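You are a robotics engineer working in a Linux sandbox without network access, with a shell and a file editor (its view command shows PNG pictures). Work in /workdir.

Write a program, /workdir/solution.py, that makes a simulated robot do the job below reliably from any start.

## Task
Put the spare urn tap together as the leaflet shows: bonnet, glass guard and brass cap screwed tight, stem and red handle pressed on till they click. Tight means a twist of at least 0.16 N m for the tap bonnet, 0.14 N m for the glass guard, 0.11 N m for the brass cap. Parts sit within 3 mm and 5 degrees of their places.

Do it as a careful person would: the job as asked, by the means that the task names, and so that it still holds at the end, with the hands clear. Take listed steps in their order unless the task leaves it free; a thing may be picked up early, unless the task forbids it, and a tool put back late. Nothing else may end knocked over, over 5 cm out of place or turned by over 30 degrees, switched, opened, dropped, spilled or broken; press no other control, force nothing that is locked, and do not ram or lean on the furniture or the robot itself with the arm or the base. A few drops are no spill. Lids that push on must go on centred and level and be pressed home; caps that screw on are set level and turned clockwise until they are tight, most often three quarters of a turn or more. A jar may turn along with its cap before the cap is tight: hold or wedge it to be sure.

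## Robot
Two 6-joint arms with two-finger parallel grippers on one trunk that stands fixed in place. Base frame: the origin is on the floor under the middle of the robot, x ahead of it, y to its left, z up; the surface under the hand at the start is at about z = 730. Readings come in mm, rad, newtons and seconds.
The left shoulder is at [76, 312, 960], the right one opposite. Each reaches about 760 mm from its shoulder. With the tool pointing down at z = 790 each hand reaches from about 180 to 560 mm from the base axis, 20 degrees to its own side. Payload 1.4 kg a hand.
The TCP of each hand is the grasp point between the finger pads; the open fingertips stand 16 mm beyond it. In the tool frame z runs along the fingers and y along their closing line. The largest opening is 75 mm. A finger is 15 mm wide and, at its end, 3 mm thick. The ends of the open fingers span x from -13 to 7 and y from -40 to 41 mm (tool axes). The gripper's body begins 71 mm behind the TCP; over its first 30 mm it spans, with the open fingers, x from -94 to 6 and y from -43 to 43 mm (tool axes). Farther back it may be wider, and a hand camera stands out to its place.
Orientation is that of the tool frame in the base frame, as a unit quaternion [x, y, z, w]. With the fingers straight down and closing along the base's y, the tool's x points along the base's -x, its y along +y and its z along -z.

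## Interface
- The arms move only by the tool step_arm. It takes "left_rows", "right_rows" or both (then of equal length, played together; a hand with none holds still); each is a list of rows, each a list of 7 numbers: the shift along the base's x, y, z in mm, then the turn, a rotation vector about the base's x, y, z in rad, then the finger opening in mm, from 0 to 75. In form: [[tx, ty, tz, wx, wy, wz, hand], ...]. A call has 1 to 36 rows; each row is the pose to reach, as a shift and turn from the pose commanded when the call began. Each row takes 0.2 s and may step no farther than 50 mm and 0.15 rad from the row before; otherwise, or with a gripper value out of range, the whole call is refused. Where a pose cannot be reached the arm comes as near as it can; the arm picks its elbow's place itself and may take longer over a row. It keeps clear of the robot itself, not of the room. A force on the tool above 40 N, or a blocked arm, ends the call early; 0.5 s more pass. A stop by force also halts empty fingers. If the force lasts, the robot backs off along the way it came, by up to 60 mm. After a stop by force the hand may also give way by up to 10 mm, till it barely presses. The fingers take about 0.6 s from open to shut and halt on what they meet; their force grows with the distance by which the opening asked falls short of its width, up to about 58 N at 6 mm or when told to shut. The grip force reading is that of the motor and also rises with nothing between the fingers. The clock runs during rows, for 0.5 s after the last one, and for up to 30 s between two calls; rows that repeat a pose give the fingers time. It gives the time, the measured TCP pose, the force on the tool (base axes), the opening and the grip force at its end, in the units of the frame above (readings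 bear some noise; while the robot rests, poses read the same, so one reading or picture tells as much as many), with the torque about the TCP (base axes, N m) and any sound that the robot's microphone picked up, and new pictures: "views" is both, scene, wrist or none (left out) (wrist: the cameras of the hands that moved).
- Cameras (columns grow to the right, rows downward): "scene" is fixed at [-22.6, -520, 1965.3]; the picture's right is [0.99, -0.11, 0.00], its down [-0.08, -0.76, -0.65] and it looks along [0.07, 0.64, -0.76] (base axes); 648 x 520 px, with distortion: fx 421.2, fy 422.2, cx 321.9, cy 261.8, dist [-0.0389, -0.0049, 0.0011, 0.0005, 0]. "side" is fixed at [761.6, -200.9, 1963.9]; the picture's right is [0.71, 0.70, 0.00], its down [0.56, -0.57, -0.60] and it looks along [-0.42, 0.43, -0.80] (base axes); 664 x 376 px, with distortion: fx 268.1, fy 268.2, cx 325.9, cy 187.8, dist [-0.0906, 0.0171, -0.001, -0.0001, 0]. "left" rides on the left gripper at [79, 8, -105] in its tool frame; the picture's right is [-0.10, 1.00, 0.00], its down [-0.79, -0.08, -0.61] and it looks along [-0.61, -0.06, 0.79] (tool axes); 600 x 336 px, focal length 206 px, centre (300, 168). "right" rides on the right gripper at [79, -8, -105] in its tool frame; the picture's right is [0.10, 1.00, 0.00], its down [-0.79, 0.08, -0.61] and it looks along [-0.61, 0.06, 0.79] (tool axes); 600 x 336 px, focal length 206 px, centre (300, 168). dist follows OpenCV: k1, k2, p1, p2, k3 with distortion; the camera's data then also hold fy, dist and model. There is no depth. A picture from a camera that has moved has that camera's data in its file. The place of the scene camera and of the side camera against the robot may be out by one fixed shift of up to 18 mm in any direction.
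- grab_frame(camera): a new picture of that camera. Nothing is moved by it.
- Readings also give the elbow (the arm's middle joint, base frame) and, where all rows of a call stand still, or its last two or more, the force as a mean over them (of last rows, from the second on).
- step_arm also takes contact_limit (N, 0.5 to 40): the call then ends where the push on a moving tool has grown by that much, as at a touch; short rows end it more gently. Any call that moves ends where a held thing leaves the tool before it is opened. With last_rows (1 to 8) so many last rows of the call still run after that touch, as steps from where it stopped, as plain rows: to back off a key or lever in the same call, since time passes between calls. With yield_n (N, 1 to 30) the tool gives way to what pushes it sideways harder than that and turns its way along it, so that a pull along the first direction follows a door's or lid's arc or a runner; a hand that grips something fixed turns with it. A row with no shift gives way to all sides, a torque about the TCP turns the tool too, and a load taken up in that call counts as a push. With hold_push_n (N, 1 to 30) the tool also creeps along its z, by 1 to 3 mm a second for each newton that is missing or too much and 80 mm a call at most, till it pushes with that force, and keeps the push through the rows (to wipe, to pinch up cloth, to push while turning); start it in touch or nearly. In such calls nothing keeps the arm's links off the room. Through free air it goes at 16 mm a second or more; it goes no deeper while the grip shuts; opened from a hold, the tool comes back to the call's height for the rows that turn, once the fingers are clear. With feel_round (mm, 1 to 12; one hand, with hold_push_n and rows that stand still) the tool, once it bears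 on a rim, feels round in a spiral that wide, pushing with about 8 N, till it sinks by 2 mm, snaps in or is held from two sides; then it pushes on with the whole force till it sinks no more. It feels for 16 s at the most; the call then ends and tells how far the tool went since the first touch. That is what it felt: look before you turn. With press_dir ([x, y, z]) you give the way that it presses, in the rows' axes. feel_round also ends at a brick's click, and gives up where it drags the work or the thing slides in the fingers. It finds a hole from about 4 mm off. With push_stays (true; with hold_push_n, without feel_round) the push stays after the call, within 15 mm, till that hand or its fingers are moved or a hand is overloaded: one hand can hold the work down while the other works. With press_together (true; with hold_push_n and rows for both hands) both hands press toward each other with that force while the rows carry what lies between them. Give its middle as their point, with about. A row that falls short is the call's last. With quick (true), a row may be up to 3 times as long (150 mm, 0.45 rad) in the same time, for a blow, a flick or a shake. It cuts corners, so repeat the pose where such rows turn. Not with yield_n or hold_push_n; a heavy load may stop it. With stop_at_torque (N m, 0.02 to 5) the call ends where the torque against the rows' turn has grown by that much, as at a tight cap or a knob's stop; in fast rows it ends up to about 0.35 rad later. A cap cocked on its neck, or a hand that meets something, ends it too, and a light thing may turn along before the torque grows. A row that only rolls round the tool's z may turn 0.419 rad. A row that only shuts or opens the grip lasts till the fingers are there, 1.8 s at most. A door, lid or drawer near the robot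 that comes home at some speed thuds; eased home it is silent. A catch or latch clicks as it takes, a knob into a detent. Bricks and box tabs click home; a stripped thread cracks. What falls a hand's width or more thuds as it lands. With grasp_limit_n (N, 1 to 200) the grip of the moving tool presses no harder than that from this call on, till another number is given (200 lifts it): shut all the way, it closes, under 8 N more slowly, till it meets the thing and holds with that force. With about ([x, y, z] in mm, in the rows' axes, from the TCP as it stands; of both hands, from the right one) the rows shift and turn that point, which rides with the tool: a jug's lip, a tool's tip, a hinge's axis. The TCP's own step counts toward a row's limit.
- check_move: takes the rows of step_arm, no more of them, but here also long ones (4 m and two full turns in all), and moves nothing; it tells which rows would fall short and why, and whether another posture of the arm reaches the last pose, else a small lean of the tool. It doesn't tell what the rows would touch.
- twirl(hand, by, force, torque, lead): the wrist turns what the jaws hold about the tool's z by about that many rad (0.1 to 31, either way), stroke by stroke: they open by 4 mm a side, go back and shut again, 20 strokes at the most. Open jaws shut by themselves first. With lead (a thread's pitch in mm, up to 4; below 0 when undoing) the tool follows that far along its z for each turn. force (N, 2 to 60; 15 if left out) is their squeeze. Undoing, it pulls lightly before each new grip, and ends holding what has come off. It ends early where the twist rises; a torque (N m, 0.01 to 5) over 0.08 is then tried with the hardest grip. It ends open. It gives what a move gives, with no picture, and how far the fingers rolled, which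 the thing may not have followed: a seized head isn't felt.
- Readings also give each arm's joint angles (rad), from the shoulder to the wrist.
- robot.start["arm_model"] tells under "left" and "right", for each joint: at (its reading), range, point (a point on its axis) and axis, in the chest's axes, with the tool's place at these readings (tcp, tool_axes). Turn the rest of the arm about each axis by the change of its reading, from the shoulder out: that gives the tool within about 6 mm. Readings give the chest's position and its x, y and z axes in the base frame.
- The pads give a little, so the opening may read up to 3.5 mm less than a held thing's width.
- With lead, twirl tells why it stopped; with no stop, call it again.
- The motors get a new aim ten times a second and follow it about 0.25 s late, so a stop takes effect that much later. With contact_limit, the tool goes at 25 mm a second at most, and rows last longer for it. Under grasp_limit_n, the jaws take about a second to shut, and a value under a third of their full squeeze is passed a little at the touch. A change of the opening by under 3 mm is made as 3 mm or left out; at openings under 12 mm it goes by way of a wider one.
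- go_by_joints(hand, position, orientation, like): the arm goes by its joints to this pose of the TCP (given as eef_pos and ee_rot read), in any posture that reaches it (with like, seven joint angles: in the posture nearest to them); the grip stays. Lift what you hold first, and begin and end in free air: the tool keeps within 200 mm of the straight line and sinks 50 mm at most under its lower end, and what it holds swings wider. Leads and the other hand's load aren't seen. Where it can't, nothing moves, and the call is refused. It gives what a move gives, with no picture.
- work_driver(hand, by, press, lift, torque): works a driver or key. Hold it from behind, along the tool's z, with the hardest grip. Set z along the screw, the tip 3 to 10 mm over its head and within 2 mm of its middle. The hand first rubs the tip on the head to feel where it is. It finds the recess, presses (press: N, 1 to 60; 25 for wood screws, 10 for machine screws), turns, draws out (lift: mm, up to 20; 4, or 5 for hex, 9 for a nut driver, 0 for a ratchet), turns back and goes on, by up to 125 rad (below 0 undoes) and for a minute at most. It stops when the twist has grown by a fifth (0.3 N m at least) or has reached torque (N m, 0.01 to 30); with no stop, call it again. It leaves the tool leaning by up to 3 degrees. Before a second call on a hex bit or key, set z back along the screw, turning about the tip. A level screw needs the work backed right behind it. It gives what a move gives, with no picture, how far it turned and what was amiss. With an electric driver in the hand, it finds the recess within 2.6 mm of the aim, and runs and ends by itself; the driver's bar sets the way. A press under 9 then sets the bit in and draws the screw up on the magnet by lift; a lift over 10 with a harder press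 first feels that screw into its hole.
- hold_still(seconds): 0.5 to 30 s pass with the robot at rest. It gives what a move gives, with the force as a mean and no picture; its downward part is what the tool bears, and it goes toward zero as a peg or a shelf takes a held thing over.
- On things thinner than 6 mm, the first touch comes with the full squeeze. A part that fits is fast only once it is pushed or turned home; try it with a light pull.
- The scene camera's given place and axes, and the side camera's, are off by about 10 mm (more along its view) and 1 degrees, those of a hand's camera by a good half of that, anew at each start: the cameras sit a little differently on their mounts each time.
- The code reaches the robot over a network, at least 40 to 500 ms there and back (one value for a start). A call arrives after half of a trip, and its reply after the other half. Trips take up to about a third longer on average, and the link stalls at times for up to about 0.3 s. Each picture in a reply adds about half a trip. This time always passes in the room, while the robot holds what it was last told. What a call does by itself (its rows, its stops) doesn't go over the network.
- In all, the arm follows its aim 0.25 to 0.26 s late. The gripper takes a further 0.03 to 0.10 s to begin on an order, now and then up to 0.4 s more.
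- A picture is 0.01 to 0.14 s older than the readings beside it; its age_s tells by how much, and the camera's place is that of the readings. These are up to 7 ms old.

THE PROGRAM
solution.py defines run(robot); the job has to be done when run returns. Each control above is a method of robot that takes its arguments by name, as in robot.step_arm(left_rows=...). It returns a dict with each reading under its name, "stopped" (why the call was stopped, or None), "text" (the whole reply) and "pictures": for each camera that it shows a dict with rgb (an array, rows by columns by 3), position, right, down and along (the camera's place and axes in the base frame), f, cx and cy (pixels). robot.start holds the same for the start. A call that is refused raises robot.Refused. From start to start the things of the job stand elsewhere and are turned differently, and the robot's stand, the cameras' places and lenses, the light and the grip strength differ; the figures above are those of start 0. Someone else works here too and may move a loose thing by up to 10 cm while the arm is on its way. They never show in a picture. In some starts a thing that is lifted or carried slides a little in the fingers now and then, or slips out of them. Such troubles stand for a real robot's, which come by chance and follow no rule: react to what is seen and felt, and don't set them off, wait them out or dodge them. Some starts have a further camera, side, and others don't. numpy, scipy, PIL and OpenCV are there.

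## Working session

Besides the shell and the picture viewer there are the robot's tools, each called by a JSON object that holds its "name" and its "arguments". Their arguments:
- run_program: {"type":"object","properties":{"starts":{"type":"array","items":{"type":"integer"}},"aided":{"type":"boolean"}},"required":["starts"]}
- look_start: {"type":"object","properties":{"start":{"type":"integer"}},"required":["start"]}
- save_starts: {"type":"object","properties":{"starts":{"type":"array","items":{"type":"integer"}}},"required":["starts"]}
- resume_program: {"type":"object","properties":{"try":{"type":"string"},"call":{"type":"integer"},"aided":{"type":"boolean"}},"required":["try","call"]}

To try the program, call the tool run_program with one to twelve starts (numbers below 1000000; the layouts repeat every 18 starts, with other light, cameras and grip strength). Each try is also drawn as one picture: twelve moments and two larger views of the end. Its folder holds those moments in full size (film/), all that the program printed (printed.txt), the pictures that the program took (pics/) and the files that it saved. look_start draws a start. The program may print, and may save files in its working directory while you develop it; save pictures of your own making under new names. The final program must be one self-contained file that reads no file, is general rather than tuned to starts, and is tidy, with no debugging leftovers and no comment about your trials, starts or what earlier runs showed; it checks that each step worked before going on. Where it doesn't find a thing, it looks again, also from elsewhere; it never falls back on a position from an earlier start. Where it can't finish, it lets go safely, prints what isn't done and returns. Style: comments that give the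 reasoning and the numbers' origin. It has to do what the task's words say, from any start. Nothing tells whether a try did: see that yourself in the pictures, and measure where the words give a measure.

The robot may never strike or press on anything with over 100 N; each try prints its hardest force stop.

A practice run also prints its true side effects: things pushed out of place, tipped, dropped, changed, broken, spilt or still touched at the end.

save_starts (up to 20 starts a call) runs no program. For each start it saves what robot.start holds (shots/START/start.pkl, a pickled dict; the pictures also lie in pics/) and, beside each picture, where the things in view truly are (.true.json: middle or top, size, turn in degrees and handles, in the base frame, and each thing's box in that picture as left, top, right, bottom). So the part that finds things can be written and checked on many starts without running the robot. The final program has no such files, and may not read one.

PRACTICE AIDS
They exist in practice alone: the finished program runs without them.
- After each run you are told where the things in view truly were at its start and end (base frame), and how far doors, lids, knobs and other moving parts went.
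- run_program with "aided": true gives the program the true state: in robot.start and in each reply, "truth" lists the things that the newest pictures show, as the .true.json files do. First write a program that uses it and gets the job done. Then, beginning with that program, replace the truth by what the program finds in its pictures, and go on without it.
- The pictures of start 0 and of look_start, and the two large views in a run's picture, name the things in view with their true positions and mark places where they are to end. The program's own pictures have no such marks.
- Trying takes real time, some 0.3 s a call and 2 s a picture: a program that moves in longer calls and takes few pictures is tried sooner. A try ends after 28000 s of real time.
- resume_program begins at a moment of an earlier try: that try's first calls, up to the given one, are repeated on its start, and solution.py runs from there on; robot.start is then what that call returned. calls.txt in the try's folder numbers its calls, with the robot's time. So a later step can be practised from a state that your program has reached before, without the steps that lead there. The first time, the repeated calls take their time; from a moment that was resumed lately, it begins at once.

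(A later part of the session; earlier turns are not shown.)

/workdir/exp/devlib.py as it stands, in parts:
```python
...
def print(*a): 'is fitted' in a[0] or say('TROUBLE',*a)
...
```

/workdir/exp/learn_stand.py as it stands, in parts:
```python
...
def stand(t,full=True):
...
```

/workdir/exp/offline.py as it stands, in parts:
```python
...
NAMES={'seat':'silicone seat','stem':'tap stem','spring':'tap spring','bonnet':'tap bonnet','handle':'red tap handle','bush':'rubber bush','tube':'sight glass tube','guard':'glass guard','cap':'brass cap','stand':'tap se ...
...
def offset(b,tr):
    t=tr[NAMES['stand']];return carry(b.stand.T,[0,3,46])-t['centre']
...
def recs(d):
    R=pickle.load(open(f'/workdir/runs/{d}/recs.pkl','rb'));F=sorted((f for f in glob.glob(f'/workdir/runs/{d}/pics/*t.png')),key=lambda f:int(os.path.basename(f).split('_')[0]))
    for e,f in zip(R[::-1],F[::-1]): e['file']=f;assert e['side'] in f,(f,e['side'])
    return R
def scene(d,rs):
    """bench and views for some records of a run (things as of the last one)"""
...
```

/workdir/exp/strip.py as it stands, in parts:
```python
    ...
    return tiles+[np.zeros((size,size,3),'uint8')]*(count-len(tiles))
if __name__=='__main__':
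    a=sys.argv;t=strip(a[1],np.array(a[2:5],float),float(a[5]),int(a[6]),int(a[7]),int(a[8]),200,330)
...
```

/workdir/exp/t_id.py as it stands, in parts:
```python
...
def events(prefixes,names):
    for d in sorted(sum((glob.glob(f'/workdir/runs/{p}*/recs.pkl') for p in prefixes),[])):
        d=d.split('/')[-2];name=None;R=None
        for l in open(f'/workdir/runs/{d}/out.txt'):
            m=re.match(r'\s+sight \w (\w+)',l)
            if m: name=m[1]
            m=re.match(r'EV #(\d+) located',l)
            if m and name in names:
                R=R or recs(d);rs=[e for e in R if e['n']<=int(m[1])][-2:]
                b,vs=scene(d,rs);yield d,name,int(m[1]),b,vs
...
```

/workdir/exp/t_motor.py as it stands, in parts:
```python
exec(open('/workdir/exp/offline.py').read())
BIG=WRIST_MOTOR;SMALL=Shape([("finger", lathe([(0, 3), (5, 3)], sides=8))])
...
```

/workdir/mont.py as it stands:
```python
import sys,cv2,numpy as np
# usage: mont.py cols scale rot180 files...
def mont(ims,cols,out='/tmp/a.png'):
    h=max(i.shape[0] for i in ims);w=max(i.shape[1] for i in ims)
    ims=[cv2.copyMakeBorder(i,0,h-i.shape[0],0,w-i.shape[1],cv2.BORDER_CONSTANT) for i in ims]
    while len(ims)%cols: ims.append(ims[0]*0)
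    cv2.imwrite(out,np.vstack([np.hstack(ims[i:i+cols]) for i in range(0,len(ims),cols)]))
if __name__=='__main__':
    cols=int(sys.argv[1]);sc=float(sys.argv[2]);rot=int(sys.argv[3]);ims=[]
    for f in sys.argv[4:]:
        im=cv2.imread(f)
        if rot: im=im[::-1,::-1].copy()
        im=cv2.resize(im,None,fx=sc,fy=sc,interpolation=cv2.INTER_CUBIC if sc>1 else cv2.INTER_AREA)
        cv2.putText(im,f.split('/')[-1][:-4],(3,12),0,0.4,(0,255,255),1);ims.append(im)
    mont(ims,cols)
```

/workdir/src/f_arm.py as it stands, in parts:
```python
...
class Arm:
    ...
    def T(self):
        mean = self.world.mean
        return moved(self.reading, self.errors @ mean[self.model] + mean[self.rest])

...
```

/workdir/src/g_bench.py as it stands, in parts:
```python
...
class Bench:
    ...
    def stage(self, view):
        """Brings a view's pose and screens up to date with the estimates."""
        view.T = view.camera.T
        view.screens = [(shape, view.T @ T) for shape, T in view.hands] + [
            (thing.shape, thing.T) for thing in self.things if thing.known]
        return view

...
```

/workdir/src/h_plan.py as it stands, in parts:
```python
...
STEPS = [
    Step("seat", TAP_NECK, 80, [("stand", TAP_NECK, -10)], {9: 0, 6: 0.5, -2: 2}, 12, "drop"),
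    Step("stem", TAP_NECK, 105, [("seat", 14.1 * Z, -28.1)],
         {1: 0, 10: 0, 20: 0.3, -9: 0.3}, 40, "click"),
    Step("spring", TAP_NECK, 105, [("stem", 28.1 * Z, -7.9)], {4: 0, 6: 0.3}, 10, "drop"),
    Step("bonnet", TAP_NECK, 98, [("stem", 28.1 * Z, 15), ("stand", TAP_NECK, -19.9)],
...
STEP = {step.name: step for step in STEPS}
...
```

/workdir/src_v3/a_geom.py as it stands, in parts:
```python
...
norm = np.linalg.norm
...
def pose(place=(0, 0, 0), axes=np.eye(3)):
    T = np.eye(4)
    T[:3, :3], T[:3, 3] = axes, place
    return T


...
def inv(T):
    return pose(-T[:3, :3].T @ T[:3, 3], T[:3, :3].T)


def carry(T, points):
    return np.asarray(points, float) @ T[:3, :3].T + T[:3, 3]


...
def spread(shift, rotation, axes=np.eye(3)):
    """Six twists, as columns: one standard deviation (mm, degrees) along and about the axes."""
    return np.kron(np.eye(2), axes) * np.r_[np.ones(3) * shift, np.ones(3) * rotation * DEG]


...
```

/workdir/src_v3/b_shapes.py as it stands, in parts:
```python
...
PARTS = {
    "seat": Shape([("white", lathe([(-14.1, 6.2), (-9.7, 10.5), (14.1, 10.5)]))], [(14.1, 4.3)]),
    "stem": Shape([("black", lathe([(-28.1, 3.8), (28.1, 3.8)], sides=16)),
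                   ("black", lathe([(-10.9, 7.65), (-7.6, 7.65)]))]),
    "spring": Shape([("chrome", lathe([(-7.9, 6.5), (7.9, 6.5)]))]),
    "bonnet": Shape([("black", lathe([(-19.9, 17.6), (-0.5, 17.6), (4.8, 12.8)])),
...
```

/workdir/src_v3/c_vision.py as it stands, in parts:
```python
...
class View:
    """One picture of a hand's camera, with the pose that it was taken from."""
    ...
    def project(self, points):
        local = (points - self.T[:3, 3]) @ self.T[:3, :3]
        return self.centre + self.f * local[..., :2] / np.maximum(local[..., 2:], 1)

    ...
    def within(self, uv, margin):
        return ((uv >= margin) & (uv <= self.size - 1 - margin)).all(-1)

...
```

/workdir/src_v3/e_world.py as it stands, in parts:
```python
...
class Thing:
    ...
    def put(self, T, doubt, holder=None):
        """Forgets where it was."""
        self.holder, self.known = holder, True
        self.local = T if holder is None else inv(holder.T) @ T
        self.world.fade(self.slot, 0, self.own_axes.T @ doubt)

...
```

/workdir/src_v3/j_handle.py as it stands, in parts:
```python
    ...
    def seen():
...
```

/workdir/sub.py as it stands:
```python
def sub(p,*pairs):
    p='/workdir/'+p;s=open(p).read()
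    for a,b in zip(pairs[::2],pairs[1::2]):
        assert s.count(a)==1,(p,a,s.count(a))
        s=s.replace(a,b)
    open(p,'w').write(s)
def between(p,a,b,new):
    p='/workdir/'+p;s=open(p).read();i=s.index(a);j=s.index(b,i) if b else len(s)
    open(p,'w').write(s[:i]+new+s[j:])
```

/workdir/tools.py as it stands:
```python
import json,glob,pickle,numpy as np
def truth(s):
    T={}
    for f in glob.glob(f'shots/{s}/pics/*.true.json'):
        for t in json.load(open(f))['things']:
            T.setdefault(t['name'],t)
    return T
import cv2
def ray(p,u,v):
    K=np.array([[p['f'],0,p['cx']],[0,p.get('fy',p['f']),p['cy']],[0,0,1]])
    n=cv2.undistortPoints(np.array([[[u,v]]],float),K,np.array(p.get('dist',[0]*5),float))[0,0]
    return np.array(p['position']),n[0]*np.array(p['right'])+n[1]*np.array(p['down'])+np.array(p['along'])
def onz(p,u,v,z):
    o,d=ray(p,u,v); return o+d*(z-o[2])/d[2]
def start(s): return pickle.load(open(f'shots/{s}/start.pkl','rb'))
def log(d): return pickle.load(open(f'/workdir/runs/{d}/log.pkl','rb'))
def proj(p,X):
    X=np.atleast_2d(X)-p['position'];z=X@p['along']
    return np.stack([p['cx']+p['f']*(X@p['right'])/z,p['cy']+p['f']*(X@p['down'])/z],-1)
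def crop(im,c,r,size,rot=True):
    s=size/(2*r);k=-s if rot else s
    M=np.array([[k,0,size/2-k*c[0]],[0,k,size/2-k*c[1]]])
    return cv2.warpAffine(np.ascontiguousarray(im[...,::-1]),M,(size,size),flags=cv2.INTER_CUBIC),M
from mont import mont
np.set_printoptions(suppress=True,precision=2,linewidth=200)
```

```bash
cd /workdir && cat src/b_shapes.py | sed -n 1,102p && sed -n 90,187p src/a_geom.py && sed -n 1,60p src/e_world.py
```

```text
# ----------------------------------------------------------------------------------------------
# The shapes of the gripper and of the things of the job, measured in hand camera pictures
# ----------------------------------------------------------------------------------------------
TABLE = 730.0

# Sections of a finger, tip first: z, front x, back x, and the y beyond half the opening of its
# front inner, front outer and back edge.
FINGER = [(16, 4.4, -5.9, 0.1, 2.7, 0.1), (11, 4.6, -11.4, 0.3, 3.6, 0.0),
          (-11.2, 5.3, -30.6, 0.9, 7.0, 0.8), (-22, 5.6, -40.2, 2.0, 11.1, 1.5),
          (-40, 6.2, -55.6, 4.0, 18.0, 2.4), (-53.6, 6.7, -78, 5.5, 23.0, 3.8),
          (-62.3, 6.9, -92, 6.0, 23.1, 6.0)]


def finger_solids(opening):
    solids = []
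    for side in (1, -1):
        sections = [np.array([(x, side * (opening / 2 + y), z) for x, y in
                              ((front, inner), (front, outer), (back, rear), (back, rear + 1.2))])
                    for z, front, back, inner, outer, rear in FINGER]
        solids += [("finger", np.vstack(pair)) for pair in zip(sections, sections[1:])]
    carriage = box((-10, 6.5), (opening / 2 - 34.5, opening / 2 + 22), (-69.3, -63.6))
    return solids + [("finger", carriage)]


PALM = ("finger", box((-94, 10), (-62, 62), (-101, -69)))


@lru_cache(maxsize=32)
def gripper(opening):
    """What a hand's own camera sees of it."""
    return Shape(finger_solids(opening) + [PALM])


@lru_cache(maxsize=32)
def bulk(opening):
    """All of a hand that could touch something: fingers, body, wrist and camera. What is far
    from the fingertips is some 8 mm oversize, as its place is less sure."""
    return Shape(finger_solids(opening) + [
        ("finger", box((-102, 14), (-52, 52), (-108, -58))),
        ("finger", box((-12, 12), (-opening / 2 - 28, opening / 2 + 28), (-100, -58))),
        ("finger", lathe([(-215, 44), (-101, 44)], (-44, 0), sides=8)),
        ("finger", box((0, 79), (-14, 14), (-125, -95))),
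        ("finger", box((57, 101), (-30, 30), (-130, -92)))])


# The motor that turns the hand sideways stands out from the wrist along its own axis, z.
WRIST_MOTOR = Shape([("finger", lathe([(20, 38), (105, 38)], sides=8))])


def along_y(corners, height):
    return corners[:, [0, 2, 1]] + height * Z


# The stand's origin is on the table under the middle of its plate; its wall is toward +y.
TAP_NECK = np.array([0, -34.9, 87.3])
GLASS_NECK = np.array([0, 19.2, 91.4])
STAND = Shape([
    ("green", box((-69.8, 69.8), (-60.7, 60.7), (0.8, 14.2))),
    ("green", box((-29.4, 29.4), (45.6, 52.6), (13, 78.6))),
    ("brass", along_y(lathe([(38.2, 13.5), (60, 13.5)], sides=16), 57.3)),
    ("chrome", along_y(lathe([(-35, 8.7), (67.1, 8.7)], sides=16), 57.3)),
    ("chrome", lathe([(49.3, 13.6), (76, 13.6)], TAP_NECK)),
    ("chrome", lathe([(75, 12.7), (87.2, 12.7)], TAP_NECK)),
    ("chrome", lathe([(71, 15.2), (81, 15.2)], GLASS_NECK)),
    ("chrome", lathe([(80, 11.4), (91.3, 11.4)], GLASS_NECK))])
BOARD_TOP = 8.0
BOARD = ("blue", box((-99.8, 99.8), (-79.8, 79.8), (0.2, BOARD_TOP - 0.2)))
TUBE_CUP = np.array([-45, -40, BOARD_TOP])


def peg(x, y, radius, top):
    return "blue", lathe([(BOARD_TOP - 1, radius), (top, radius)], (x, y), sides=12)


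BOARDS = [Shape([BOARD, peg(-55, 40, 9, 20), peg(0, -5, 3.7, 14), peg(55, 40, 3.7, 14)]),
          Shape([BOARD, peg(*TUBE_CUP[:2], 10.5, 28)])]
# The leaflet leans back by 20 degrees; its origin is the middle of its foot.
LEAFLET = Shape([("white", np.vstack([box((0, 96), (-215, 215), (0,)),
                                      box((96,), (-215, 215), (265,))]))])


def rounded(x, y, low, high, r):
    ball = [r * unit(np.array(way)) for way in product((-1, 0, 1), repeat=3) if any(way)]
    return (box((r - x, x - r), (r - y, y - r), (low + r, high - r))[:, None] + ball).reshape(-1, 3)


# Each part's origin is at its middle, and its z points up once it is fitted.
PARTS = {
    "seat": Shape([("white", lathe([(-14.1, 6.2), (-9.7, 10.5), (14.1, 10.5)]))], [(14.1, 4.3)]),
    "stem": Shape([("black", lathe([(-28.1, 3.8), (28.1, 3.8)], sides=16)),
                   ("black", lathe([(-10.9, 7.65), (-7.6, 7.65)]))]),
    "spring": Shape([("chrome", lathe([(-7.9, 6.5), (7.9, 6.5)]))]),
    "bonnet": Shape([("black", lathe([(-19.9, 17.6), (-0.5, 17.6), (4.8, 12.8)])),
                     ("black", lathe([(4, 12.55), (17.7, 11.8), (19.9, 10)]))],
                    [(19.9, 4.5), (-19.9, 13.5)]),
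    "handle": Shape([("red", lathe([(-27.9, 7.75), (-11, 7.75)])),
                     ("red", rounded(8.7, 4.8, -11.3, 27.9, 3.5))], [(-27.9, 4.2)]),
    "bush": Shape([("orange", lathe([(-6.8, 9.6), (6.8, 9.8)]))], [(6.8, 7), (-6.8, 3.7)]),
    "tube": Shape([("glass", lathe([(-45, 6.5), (45, 6.5)]))]),
    "guard": Shape([("chrome", lathe([(-48.3, 15.5), (-34.5, 15.5), (-31, 12.5)])),
                    ("chrome", lathe([(-32, 12.5), (38, 12.5), (48.3, 12)]))]),
    "cap": Shape([("brass", lathe([(-8, 15.7), (5.8, 15.7), (8, 14.7)]))], [(-8, 12.5)])}
def turned_about(T, point, rotation):
    return pose(point + rotation @ (T[:3, 3] - point), rotation @ T[:3, :3])


def twist_to(A, B):
    """The twist that takes pose A to pose B."""
    return np.r_[B[:3, 3] - A[:3, 3], turn_of(B[:3, :3] @ A[:3, :3].T)]


def lever(offset):
    """Restates a twist about a point that lies at offset from its present one."""
    M = np.eye(6)
    M[:3, 3:] = np.cross(np.eye(3), offset).T
    return M


def spread(shift, rotation, axes=np.eye(3)):
    """Six twists, as columns: one standard deviation (mm, degrees) along and about the axes."""
    return np.kron(np.eye(2), axes) * np.r_[np.ones(3) * shift, np.ones(3) * rotation * DEG]


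def box(xs, ys, zs):
    return np.array([(x, y, z) for x in xs for y in ys for z in zs], float)


def lathe(profile, at=(0, 0), sides=28):
    """Corners of a convex turned solid, from (height, radius) pairs."""
    a = np.arange(sides) * 2 * np.pi / sides
    grow = 2 / (1 + np.cos(np.pi / sides))  # the polygon straddles the circle
    return np.vstack([np.c_[at[0] + r * grow * np.cos(a), at[1] + r * grow * np.sin(a), 0 * a + z]
                      for z, r in profile])


class Shape:
    """A thing's form as a union of convex solids, each given as (material, corners).

    mouths are the rims of holes in its ends, as (z, radius)."""

    def __init__(self, solids, mouths=()):
        self.solids, self.mouths = solids, mouths
        self.materials = sorted({material for material, _ in solids})
        self.corners = np.vstack([corners for _, corners in solids])
        self.radius = norm(self.corners, axis=1).max()
        planes, ends, faces, kinds, owners = [], [], [], [], []
        for number, (material, corners) in enumerate(solids):
            hull = ConvexHull(corners)
            planes.append(np.unique(hull.equations.round(5), axis=0))
            for k in range(3):
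                first, second = hull.equations[:, :3], hull.equations[hull.neighbors[:, k], :3]
                real = (hull.neighbors[:, k] > np.arange(len(first))) & (
                    (first * second).sum(1) < 1 - 1e-7)
                ends.append(corners[np.delete(hull.simplices, k, axis=1)[real]])
                faces.append(np.stack([first[real], second[real]], 1))
                kinds += [self.materials.index(material)] * real.sum()
                owners += [number] * real.sum()
        self.planes = np.vstack(planes).astype(np.float32)
        self.first_plane = np.cumsum([0] + [len(p) for p in planes[:-1]])
        faces = np.vstack(faces)
        sharp = (faces[:, 0] * faces[:, 1]).sum(1) < np.cos(55 * DEG)
        for z, radius in mouths:
            ring = lathe([(z, radius)])
            ends.append(np.stack([ring, np.roll(ring, 1, 0)], 1))
            faces = np.vstack([faces, np.tile(np.sign(z) * Z, (len(ring), 2, 1))])
            sharp = np.r_[sharp, np.ones(len(ring), bool)]
            kinds += kinds[-1:] * len(ring)
            owners += [owners[-1] + 1] * len(ring)
        self.ends, self.faces, self.sharp = np.vstack(ends), faces, sharp
        self.kinds, self.owners = np.array(kinds), np.array(owners)

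    def first_hit(self, eye, points):
        """How far along the way from the eye to each point the shape is met (1: at the point)."""
        gap = -(self.planes[:, :3] @ eye.astype(np.float32) + self.planes[:, 3])
        rate = self.planes[:, :3] @ (points - eye).astype(np.float32).T
        reach = gap[:, None] / np.where(rate == 0, np.float32(1e-9), rate)
        enter = np.maximum.reduceat(np.where(rate < 0, reach, 0), self.first_plane)
        leave = np.minimum.reduceat(np.where(rate < 0, np.inf, reach), self.first_plane)
        return np.where(enter < leave, enter, np.inf).min(0)

    def distance(self, points):
        """A lower bound of each point's distance from the shape; negative inside it."""
        height = self.planes[:, :3] @ points.astype(np.float32).T + self.planes[:, 3:]
        return np.maximum.reduceat(height, self.first_plane).min(0)

    @cached_property
    def hull(self):
        return self.corners[ConvexHull(self.corners).vertices]

    @cached_property
    def skin(self):
        """Points on the shape's surface, about 4 mm apart."""
        points = []
        for _, corners in self.solids:
            for a, b, c in corners[ConvexHull(corners).simplices]:
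                steps = int(max(norm(b - a), norm(c - a), norm(c - b)) / 3) + 2
                u, v = np.mgrid[0:1:steps * 1j, 0:1:steps * 1j].reshape(2, -1, 1)
                points.append((a + u * (b - a) + v * (c - a))[(u + v)[:, 0] < 1.001])
        points = np.vstack(points)
        return points[np.unique((points / 4).round(), axis=0, return_index=True)[1]]
# ----------------------------------------------------------------------------------------------
# What is known about the bench. The readings of the arms are off by up to 20 mm and 6 degrees,
# so one Kalman filter estimates those errors together with the poses of all things.
# ----------------------------------------------------------------------------------------------
class World:
    """The filter's state: the errors of the arms, and a small twist on each thing's pose."""

    def __init__(self):
        self.mean, self.cov = np.zeros(0), np.zeros((0, 0))
        self.things = []

    def claim(self, count):
        """Room in the state for more unknowns, each with a deviation of 1."""
        first = len(self.mean)
        self.mean = np.r_[self.mean, np.zeros(count)]
        self.cov = block_diag(self.cov, np.eye(count))
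        return slice(first, first + count)

    def fade(self, slot, kept, doubt):
        """Keeps only a share of what is known of six unknowns, and adds new doubt to them."""
        self.mean[slot] *= kept
        self.cov[slot] *= kept
        self.cov[:, slot] *= kept
        self.cov[slot, slot] += doubt @ doubt.T

    @staticmethod
    def between(thing, other):
        """How the twist of a thing against another depends on the state."""
        return thing.slopes - lever(thing.T[:3, 3] - other.T[:3, 3]) @ other.slopes

    def doubt(self, thing, other):
        J = self.between(thing, other)
        values, vectors = np.linalg.eigh(J @ self.cov @ J.T)
        return vectors * np.sqrt(np.maximum(values, 0))

    def fit(self, thing, view, start=None):
        """Fits a thing in a view, seeking as widely as its doubt asks for."""
        doubt = self.doubt(thing, view.camera)
        wander = np.hypot(norm(doubt[:3].T @ view.T[:3, :2], 2),
                          norm(doubt[3:], 2) * thing.shape.radius)
        pixels = 2.5 * wander * view.f / norm(thing.place - view.T[:3, 3])
        reaches = [r for r in (24, 17, 12, 9, 7, 5, 4) if r < pixels] + [3, 2, 1.5, 1.5]
        return Fit(thing.shape, [view], thing.T, doubt, start, reaches)

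    def learn(self, thing, camera, fit, own=False):
        """Takes a fit into the state."""
        sight = thing.T[:3, 3] - camera.T[:3, 3]
        far, shape = norm(sight), thing.shape
        # Edges lie some 0.2 px off with light and blur. That tells most on the distance, which
        # comes from the size in the picture (f is 206 px).
        slim = np.ptp(shape.corners[:, 0]) / 2
        across, along = far / 800, far * far / 1000 / slim
        if own:  # what a hand's own camera sees in the hand is off in the same way every time
            along *= 4
        floor = spread([across, across, along], 0.08 + np.array([along / 2, along / 2, across])
                       / shape.radius / DEG, swing(Z, sight))
        damp = np.linalg.inv(np.eye(6) + fit.information @ floor @ floor.T)
        H = damp @ fit.information
        pull = damp @ (fit.pull + fit.information @ twist_to(thing.T, fit.T))
        J = self.between(thing, camera)
```

```bash
cd /workdir && cat > exp/t_g2.py <<'E'
import glob,re,numpy as np,collections
H=dict(seat=80,stem=105,spring=105,bonnet=98,handle=147,bush=91,tube=132,guard=130,cap=176)
D=collections.defaultdict(list)
for f in sorted(glob.glob('runs/02[3-8]*/out.txt')+glob.glob('runs/032*/out.txt')+glob.glob('runs/043*/out.txt')):
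    last=None;sups=[]
    for l in open(f,errors='ignore'):
        m=re.match(r'\s+sight (.) (\w+) sup([\d.]+) seen([\d.]+)',l)
        if m: last=m.groups();sups.append(last)
        m=re.match(r'EV #(\d+) gauge (\S+) true\((\S+),(\S+),z(\S+) yaw\S+ tilt(\d+)',l)
        if m and last:
            n,g,x,y,z,t=m.groups();D[last[1]].append((f[5:-8],int(n),None if g=='None' else float(g),float(x),float(y),float(z)-H[last[1]],int(t),float(last[2]),float(last[3])))
for p in H:
    ok=[e for e in D[p] if np.hypot(e[3],e[4])<3 and -2<e[5]<9 and (e[6]<8 or e[6]>172)]
    er=np.array([e[2]-e[5] for e in ok if e[2] is not None]);su=np.array([e[7] for e in ok])
    print(p,len(ok),'None',sum(e[2] is None for e in ok),'err',np.percentile(er,[0,5,50,95,100]).round(1),'sup',np.percentile(su,[0,5,25,50]).round(2),'seen',np.percentile([e[8] for e in ok],[0,50]))
    print('   else',[(e[0][4:]+'#'+str(e[1]),e[2],e[7],'t%d'%e[6]) for e in D[p] if e not in ok and (e[2] is not None or e[7]>0.2)])
E
python exp/t_g2.py
```

```text
seat 32 None 0 err [-4.4 -4.2 -1.  -0.1  0.1] sup [0.4  0.42 0.54 0.68] seen [0.23 0.42]
   else [('start9000#77', 9.5, 0.7, 't22'), ('start9000#79', 10.5, 0.59, 't22'), ('start9003#80', None, 0.25, 't90'), ('start9003#160', -4.9, 0.31, 't90'), ('start9016#82', None, 0.38, 't0')]
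stem 31 None 0 err [-2.7 -2.2 -0.3  0.5  1.6] sup [0.46 0.57 0.81 0.87] seen [0.2  0.67]
   else [('start9003#304', -4.7, 0.63, 't38')]
spring 28 None 0 err [-2.3 -1.9 -0.6  0.6  1.1] sup [0.32 0.35 0.47 0.64] seen [0.4   0.715]
   else [('start9007#356', -14.1, 0.46, 't90'), ('start9013#169', None, 0.33, 't90')]
bonnet 56 None 0 err [-1.9 -1.4 -0.7 -0.4  0.1] sup [0.53 0.57 0.76 0.85] seen [0.73 0.94]
   else [('start9016#629', None, 0.22, 't106')]
handle 29 None 0 err [-1.7 -1.3 -0.2  0.5  1.4] sup [0.64 0.72 0.81 0.84] seen [0.79 0.97]
   else []
bush 27 None 0 err [-1.7 -1.4 -0.7 -0.1  0. ] sup [0.67 0.7  0.78 0.85] seen [0.42 0.49]
   else [('start9003#1071', 2.0, 0.64, 't23'), ('start9013#777', 2.8, 0.89, 't22'), ('start9016#1370', 1.0, 0.56, 't28')]
tube 30 None 0 err [-1.7 -0.9 -0.1  1.4  2.1] sup [0.55 0.62 0.73 0.76] seen [0.47 0.81]
   else []
guard 82 None 1 err [-2.9 -1.7 -0.4  0.6  0.9] sup [0.11 0.5  0.58 0.62] seen [0.58 1.  ]
   else [('start9000#1338', None, 0.29, 't92'), ('start9003#1203', None, 0.24, 't81'), ('start9007#1264', None, 0.24, 't20'), ('start9013#945', None, 0.22, 't24'), ('start9016#1849', None, 0.29, 't92')]
cap 57 None 0 err [-1.8 -1.5 -0.5  0.5  1.2] sup [0.52 0.57 0.67 0.76] seen [0.6 1. ]
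   else [('start9003#1976', 8.5, 0.79, 't0')]
```

```bash
cd /workdir && ls runs/043_start9003/v01[56]* runs/043_start9003/v030[0-4]* runs/043_start9007/v035* runs/043_start9003/v107[01]* runs/043_start9013/v0777* runs/043_start9016/v1370* | tr '\n' ' '; python mont.py 6 0.7 0 $(ls runs/043_start9003/v0160* runs/043_start9003/v0304* runs/043_start9007/v035[3-6]* runs/043_start9003/v1071* runs/043_start9013/v0777* runs/043_start9016/v1370* runs/043_start9000/v0077* runs/043_start9000/v0079* runs/043_start9016/v0516* runs/043_start9007/v126[0-4]* | head -12)
```

```text
runs/043_start9003/v0160l_seat0.31.jpg runs/043_start9003/v0162l_stem0.74.jpg runs/043_start9003/v0164l_stem0.61.jpg runs/043_start9003/v0167l_stem0.77.jpg runs/043_start9003/v0169l_stem0.74.jpg runs/043_start9003/v0304l_stem0.63.jpg runs/043_start9003/v1071r_bush0.64.jpg runs/043_start9007/v0354l_spring0.20.jpg runs/043_start9007/v0356l_spring0.46.jpg runs/043_start9007/v0359l_bonnet0.84.jpg runs/043_start9013/v0777r_bush0.89.jpg runs/043_start9016/v1370r_bush0.56.jpg 
```

View /tmp/a.png

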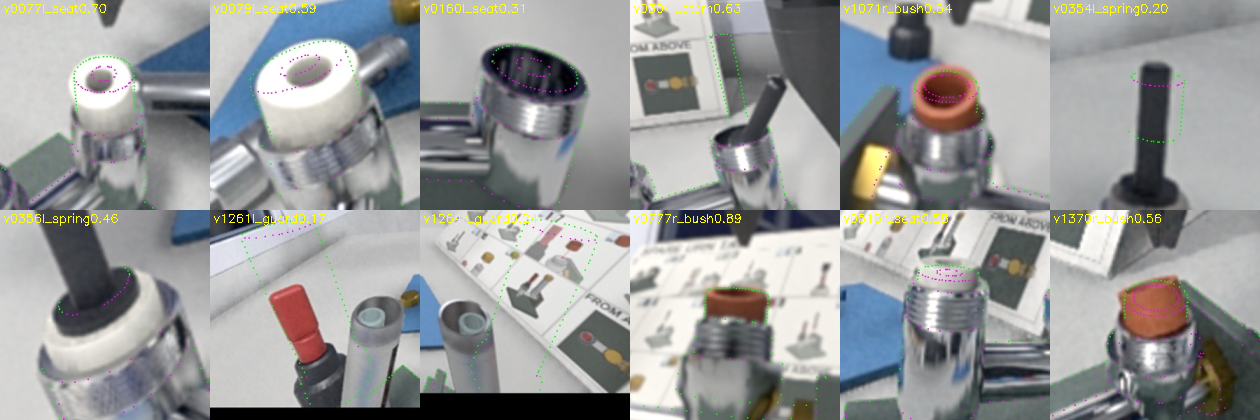

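```bash
cd /workdir && cat > exp/t_lost.py <<'E'
exec(open('/workdir/exp/offline.py').read())
from tools import crop
def truepose(b,e,name):
    t=e['truth'][NAMES[name]];return np.array(t['centre'])+offset(b,e['truth'])
def tiles(d,name,n0,n1,count,r=60,size=200):
    R=[e for e in recs(d) if n0<=e['n']<=n1];b,_=scene(d,R[-1:]);out=[]
    for e in R:
        c=truepose(b,e,name);v=View({**e['pic'],'rgb':cv2.imread(e['file'])[...,::-1]},e['T']);z=(c-v.T[:3,3])@v.T[:3,2];u=v.project(c)
        if z>40 and v.within(u,15) and norm(c-v.T[:3,3])<330:
            im=np.clip(255*(np.maximum(v.image,0)/1.35)**0.7,0,255).astype('uint8')[...,::-1].copy();s=size/2/(r*v.f/z)
            o=cv2.warpAffine(im,np.array([[-s,0,size/2+s*u[0]],[0,-s,size/2+s*u[1]]]),(size,size),flags=cv2.INTER_CUBIC);cv2.putText(o,f"{d[-4:]} {name} {e['n']}",(2,11),0,.35,(0,255,255));out.append(o)
    out=[out[k] for k in sorted(set(np.linspace(0,len(out)-1,count).round().astype(int)))] if out else []
    return out+[np.zeros((size,size,3),'uint8')]*(count-len(out))
if __name__=='__main__':
    rows=[tiles('043_start9016','bonnet',680,780,6),tiles('043_start9008','stem',108,215,6),tiles('043_start9003','seat',74,160,6),tiles('043_start9000','stem',153,265,6),tiles('043_start9007','guard',1258,1400,6,90),tiles('043_start9008','bush',1030,1080,6)]
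    cv2.imwrite('/tmp/a.png',np.vstack([np.hstack(r) for r in rows]))
E
OMP_NUM_THREADS=1 python exp/t_lost.py; grep -a -n "slipped\|left the tool" runs/043_start9016/out.txt | cut -c1-200 | sed -n 4,8p
```

```text
670:TROUBLE Setback: the bonnet slipped out of the hand.
717:  #667 t1288 step l (1, [-1.1, 0.2, -4.2, -0.0, 0.0, 0.0, 0.0])  p [301.4 296.  759.7] F [-0.2  0.5  1.3] T [ 0.    0.06 -0.01] op 40.8 17.0 stopped in row 1 (left hand): the held thing left the t
718:TROUBLE Setback: the bonnet slipped out of the hand.
1379:TROUBLE Setback: the bush slipped out of the hand.
1416:TROUBLE Setback: the tube slipped out of the hand.Traceback (most recent call last):
  File "/workdir/exp/t_lost.py", line 15, in <module>
    rows=[tiles('043_start9016','bonnet',680,780,6),tiles('043_start9008','stem',108,215,6),tiles('043_start9003','seat',74,160,6),tiles('043_start9000','stem',153,265,6),tiles('043_start9007','guard',1258,1400,6,90),tiles('043_start9008','bush',1030,1080,6)]
          ~~~~~^^^^^^^^^^^^^^^^^^^^^^^^^^^^^^^^^^^^
  File "/workdir/exp/t_lost.py", line 6, in tiles
    R=[e for e in recs(d) if n0<=e['n']<=n1];b,_=scene(d,R[-1:]);out=[]
                  ~~~~^^^
  File "<string>", line 27, in recs
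AssertionError: ('/workdir/runs/043_start9016/pics/2207_right.png', 'left')
```

View /tmp/a.png

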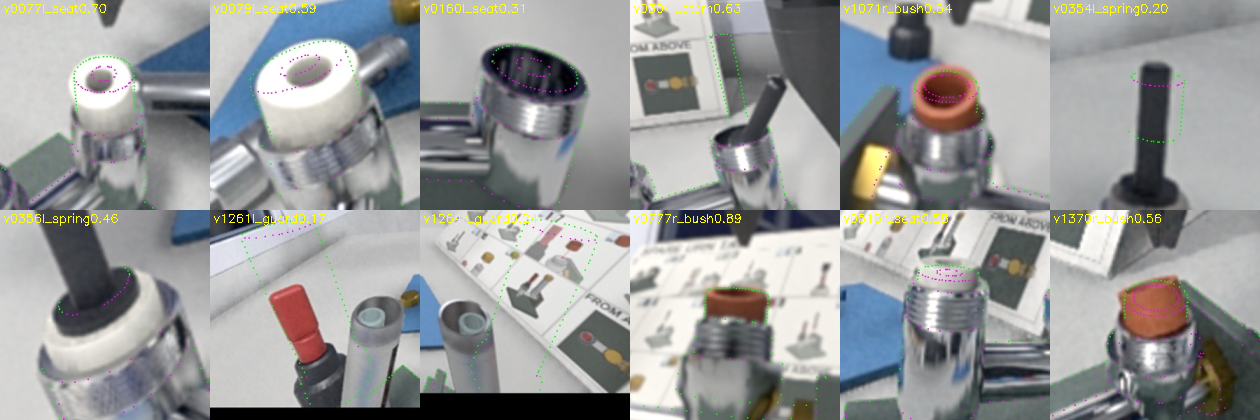

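```bash
cd /workdir && python - <<'E'
from sub import *
sub('exp/offline.py',"""F=sorted((f for f in glob.glob(f'/workdir/runs/{d}/pics/*t.png')),key=lambda f:int(os.path.basename(f).split('_')[0]))
    for e,f in zip(R[::-1],F[::-1]): e['file']=f;assert e['side'] in f,(f,e['side'])""","""F=sorted((f for f in glob.glob(f'/workdir/runs/{d}/pics/*.png')),key=lambda f:int(os.path.basename(f).split('_')[0]))
    G=[int(l.split()[0]) for l in open(f'/workdir/runs/{d}/calls.txt') if 'grab_frame' in l];M=dict(zip(G[::-1],F[::-1]))
    for e in R: e['file']=f=M[e['n']];assert e['side'] in f,(f,e['side'])""")
E
OMP_NUM_THREADS=1 python exp/t_lost.py; sed -n '704,726p' runs/043_start9016/out.txt | cut -c1-330; grep -a "TRUTH moved tap bonnet" runs/043_start9016/out.txt | cut -c1-120 | sed -n '1,8p;$p'
```

```text
  #654 t1272 step l (1, [-0.1, -0.4, -2.5, 0.0, 0.0, 0.0, 57.3])  p [608.   70.1 759.9] F [-4.7  0.8  1.5] T [0.06 0.   0.03] op 57.0 0.0   lag [-0.1  1.3  0.2 -0.1  0.   0.3]
  #655 t1273 step l (1, [-0.4, -0.5, -0.8, 0.0, 0.0, 0.0, 57.3])  p [607.4  68.5 759.6] F [-2.7  1.6  0.9] T [ 0.    0.04 -0.05] op 57.0 0.1   lag [-0.3  0.2  0.8 -0.3  0.1 -0.1]
  #656 t1274 step l (1, [0.2, 1.1, -0.5, 0.0, -0.0, 0.0, 57.3])  p [607.3  68.7 759.3] F [2.  1.2 3.6] T [ 0.14 -0.04  0.07] op 56.8 0.1   lag [-0.6 -0.6  1.  -0.4  0.  -0.3]
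  #657 t1275 step l (1, [0.0, 0.0, 1.5, 0.0, 0.0, 0.0, 57.3])  p [607.3  68.6 759.8] F [ 4.3 -0.3  0.1] T [ 0.03  0.04 -0.01] op 56.8 0.0   lag [-0.6 -0.7 -0.  -0.4 -0.1 -0.3]
  #658 t1276 step l (1, [0.0, 0.0, 0.0, 0.0, 0.0, 0.0, 0.0]) {'grasp_limit_n': 25} p [609.4  69.  761.6] F [-0.8  0.8  1. ] T [ 0.   -0.06 -0.02] op 46.2 22.1   lag [ 1.5 -0.3  1.8 -0.4 -0.6 -0.2]
  #659 t1278 step l (5, [1.5, -0.1, 36.9, -0.0, -0.0, -0.0, 0.0])  p [609.1  69.7 793.6] F [-0.5  0.5 -1. ] T [-0.03 -0.05  0.  ] op 46.2 21.7   lag [-0.3  0.5 -3.1 -0.1 -0.1  0.1]
    sight l bonnet sup0.44 seen1.00  moved [ 0.7  0.1  0.9 -0.8  1.   0.3] err [-1.6  0.6  0.5] tilt109:106 z48
  #661 t1283 step l (16, [-306.0, 226.3, -19.7, 0.8, 0.7, -0.2, 0.0])  p [302.8 294.2 777.2] F [ 0.2 -0.4  2.4] T [-0.01  0.03  0.07] op 46.2 21.7   lag [-0.7 -1.3  0.2 -0.5 -0.2  0.3]
    sight l bonnet sup0.49 seen1.00  moved [-0.   0.2 -0.3 -0.8 -0.7  1.2] err [-1.6  1.6 -0.4] tilt91:74 z37
  #663 t1284 step l (1, [0.0, 0.0, -3.6, 0.0, 0.0, 0.0, 0.0])  p [302.3 294.2 773.4] F [-1.   1.1  0.4] T [-0.03  0.04  0.01] op 46.2 21.8   lag [-1.2 -1.3  0.  -0.5 -0.2  0.2]
  #664 t1285 step l (1, [0.5, -0.0, -3.4, 0.0, -0.0, 0.0, 0.0])  p [302.5 295.  770.1] F [-1.7  0.6  1.4] T [-0.02  0.02  0.02] op 46.2 21.8   lag [-1.5 -0.5  0.1 -0.4 -0.1  0.2]
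  #665 t1286 step l (1, [0.3, -0.8, -3.7, -0.0, -0.0, -0.0, 0.0])  p [303.1 294.  765.8] F [-0.8  0.1  0.6] T [-0.03  0.01 -0.02] op 46.2 21.6   lag [-1.1 -0.7 -0.5 -0.4  0.   0. ]
  #666 t1287 step l (1, [-0.4, 0.2, -3.0, -0.0, -0.0, 0.0, 0.0])  p [303.8 293.9 763.5] F [0.2 0.6 1.4] T [-0.04  0.08 -0.02] op 46.2 21.4   lag [-0.1 -1.   0.1 -0.4 -0.1 -0.2]
  #667 t1288 step l (1, [-1.1, 0.2, -4.2, -0.0, 0.0, 0.0, 0.0])  p [301.4 296.  759.7] F [-0.2  0.5  1.3] T [ 0.    0.06 -0.01] op 40.8 17.0 stopped in row 1 (left hand): the held thing left the tool; the commanded pose is now the measured one ['stopped in row 1 (left hand): the held thing left the tool; the commanded pose is no
TROUBLE Setback: the bonnet slipped out of the hand.
  #668 t1292 step l (12, [-9.3, 8.9, 56.3, -0.5, -0.4, -0.8, 0.0])  p [291.2 306.  815.1] F [-1.7 -0.5  0.3] T [0.03 0.   0.04] op 40.6 23.0   lag [-0.9  1.1 -0.9  0.4  0.3  0.1]
    TRUTH moved tap bonnet [287.0, 306.0, 747.0] [289.0, 310.0, 793.0] tilt 94
  #670 t1298 step l (19, [-21.8, -13.8, 30.1, 0.1, 0.1, 2.0, 0.0])  p [270.5 289.4 846.2] F [-2.6  1.2 -1.1] T [-0.01  0.   -0.02] op 40.6 23.0   lag [ 0.2 -1.7  0.1 -0.2  0.2 -0.3]
    TRUTH moved tap bonnet [289.0, 310.0, 793.0] [261.0, 285.0, 826.0] tilt 90
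  #671 t1300 step l (8, [30.4, 1.3, -29.6, 0.1, -0.2, 0.7, 0.0])  p [301.4 291.9 817.2] F [-0.7 -0.4  1.6] T [-0.03  0.05 -0.01] op 40.6 23.4   lag [ 0.7 -0.4  0.7 -0.3  0.  -0.1]
    TRUTH moved tap bonnet [261.0, 285.0, 826.0] [299.0, 286.0, 794.0] tilt 94
  #673 t1312 step l (19, [-40.9, 14.1, 31.5, -0.1, 0.4, -2.0, 0.0])  p [260.1 306.2 848.4] F [ 2.9 -1.3 -0.7] T [ 0.04 -0.01  0.03] op 40.6 23.1   lag [ 0.3 -0.2  0.4  0.3 -0.2  0.2]
    TRUTH moved tap bonnet [299.0, 286.0, 794.0] [250.0, 313.0, 828.0] tilt 95
    TRUTH moved tap bonnet [287.0, 306.0, 747.0] [289.0, 310.0, 793.0] tilt 94
    TRUTH moved tap bonnet [289.0, 310.0, 793.0] [261.0, 285.0, 826.0] tilt 90
    TRUTH moved tap bonnet [261.0, 285.0, 826.0] [299.0, 286.0, 794.0] tilt 94
    TRUTH moved tap bonnet [299.0, 286.0, 794.0] [250.0, 313.0, 828.0] tilt 95
    TRUTH moved tap bonnet [250.0, 313.0, 828.0] [266.0, 314.0, 804.0] tilt 95
    TRUTH moved tap bonnet [266.0, 314.0, 805.0] [220.0, 148.0, 804.0] tilt 97
    TRUTH moved tap bonnet [220.0, 148.0, 804.0] [332.0, 196.0, 781.0] tilt 95
    TRUTH moved tap bonnet [332.0, 196.0, 781.0] [315.0, 93.0, 781.0] tilt 95
    TRUTH moved tap bonnet [550.0, 144.0, 747.0] [547.0, 147.0, 747.0] tilt 106
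```

View /tmp/a.png

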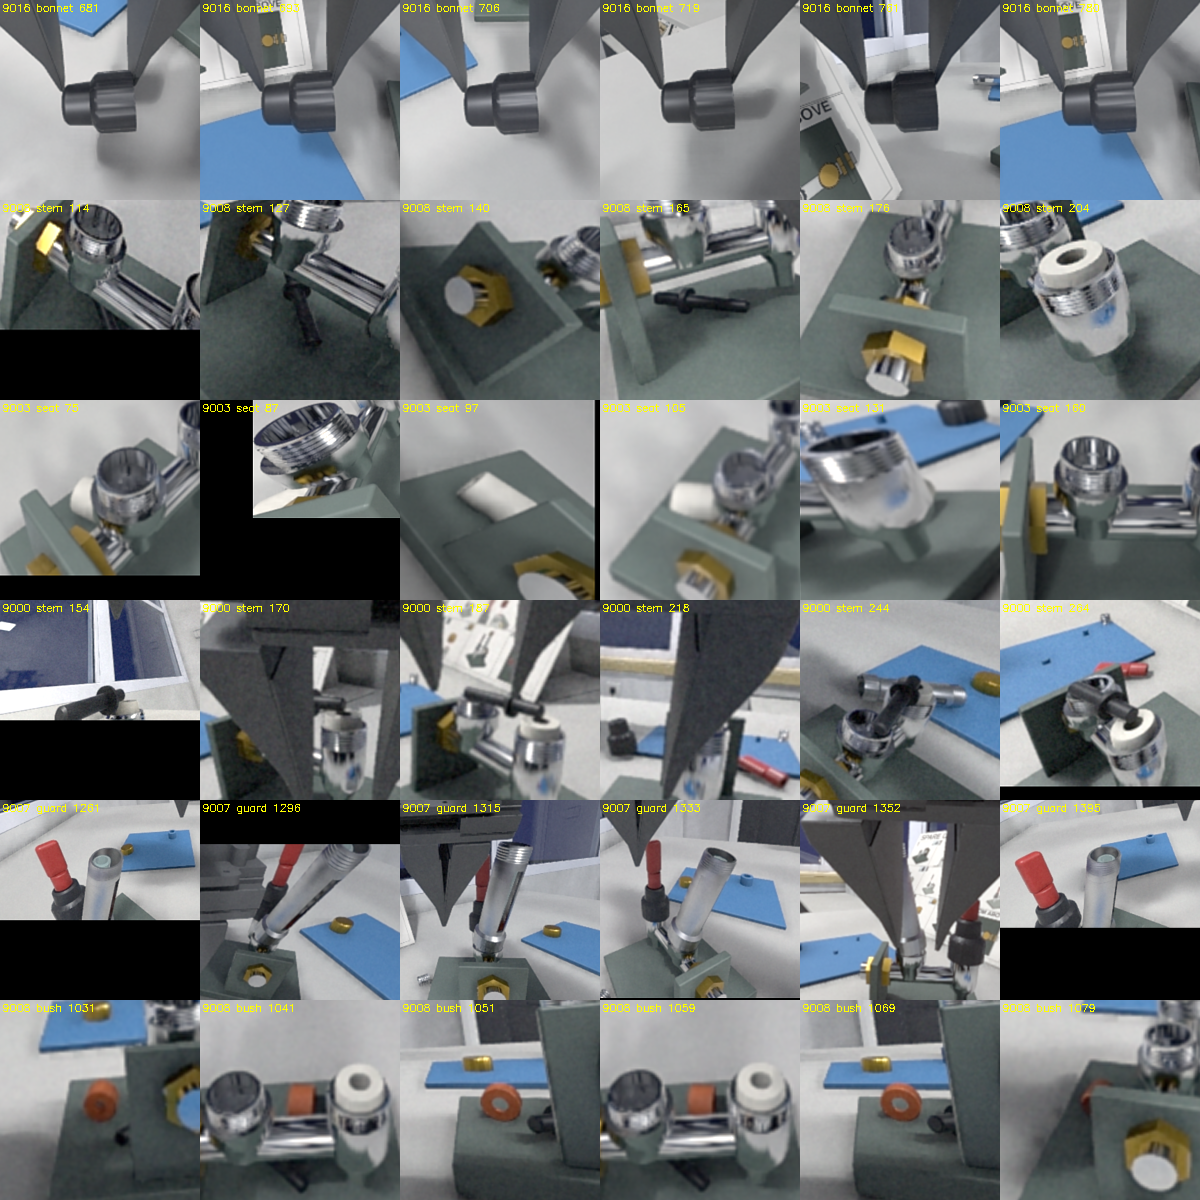

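```bash
cd /workdir
cat > exp/t_g3.py <<'E'
exec(open('/workdir/exp/offline.py').read())
import sys
def state(tr,b,name):
    t=tr.get(NAMES[name]);st=STEP[name]
    if not t: return 'off'
    p=carry(inv(b.stand.T),np.array(t['centre'])+offset(b,tr))-[*st.neck[:2],st.home];tl=min(t['tilt'],180-t['tilt'])
    if norm(p[:2])<3 and -2<p[2]<8 and tl<5: return 'on'
    if norm(p[:2])<6 and -2<p[2]<16 and tl<40: return 'cocked'
    return 'off' if norm(p)>60 or p[2]<-30 else '?'
out=[]
for d in sorted(os.path.basename(x) for pat in sys.argv[2:] for x in glob.glob(f'runs/{pat}*')):
    R=recs(d);G={}
    for l in open(f'runs/{d}/out.txt',errors='ignore'):
        if l.startswith('EV #') and ' gauge ' in l: G[int(l.split()[1][1:])]=1
    for k,e in enumerate(R):
        if e['n'] not in G and not(e['n']<48 and norm(e['T'][:3,3]-e['things'].get('stand2',[np.eye(4)])[0][:3,3])<260): continue
        if not any(x.startswith('stand') for x in e['things']): continue
        b,(v,)=scene(d,[e]);S={n:state(e['truth'],b,n) for n in PARTS}
        for st in STEPS:
            same=[s for s in STEPS if s.neck is st.neck];i=same.index(st)
            if S[st.name]=='?' or any(S[s.name]!='on' for s in same[:i]) or any(S[s.name]!='off' for s in same[i+1:]): continue
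            p=b.parts[st.name];H=b.stand.T@pose([*st.neck[:2],st.home])
            if norm(v.T[:3,3]-H[:3,3])>240 or not v.within(v.project(H[:3,3]),20): continue
            keep={n:(q.known,q.local) for n,q in b.parts.items()}
            for n,q in b.parts.items():
                if S[n]=='on' and q is not p: q.put(b.stand.T@pose([*STEP[n].neck[:2],e['truth'][NAMES[n]]['centre'][2]-730]),spread(.1,.1))
                elif S[n]!='on': q.known=False
            p.known=False;b.stage(v);v.maps={}
            out.append(dict(d=d,n=e['n'],name=st.name,state=S[st.name],file=e['file'],pic=e['pic'],T=v.T,hands=e['hands'],stand=b.stand.T,on={n:q.T for n,q in b.parts.items() if q.known},truth=e['truth'].get(NAMES[st.name])))
pickle.dump(out,open(sys.argv[1],'wb'))
import collections;print(sorted(collections.Counter((o['name'],o['state']) for o in out).items()))
E
export OMP_NUM_THREADS=1; time python exp/t_g3.py /workdir/exp/gset.pkl 026 027 028 032 043
```

```text
[(('bonnet', 'off'), 26), (('bonnet', 'on'), 42), (('bush', 'cocked'), 3), (('bush', 'off'), 140), (('bush', 'on'), 22), (('cap', 'off'), 39), (('cap', 'on'), 40), (('guard', 'off'), 25), (('guard', 'on'), 39), (('handle', 'off'), 42), (('handle', 'on'), 135), (('seat', 'cocked'), 2), (('seat', 'off'), 3), (('seat', 'on'), 32), (('spring', 'off'), 33), (('spring', 'on'), 26), (('stem', 'off'), 39), (('stem', 'on'), 33), (('tube', 'off'), 24), (('tube', 'on'), 25)]
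real	0m13.317s
user	0m12.329s
sys	0m0.572s
```

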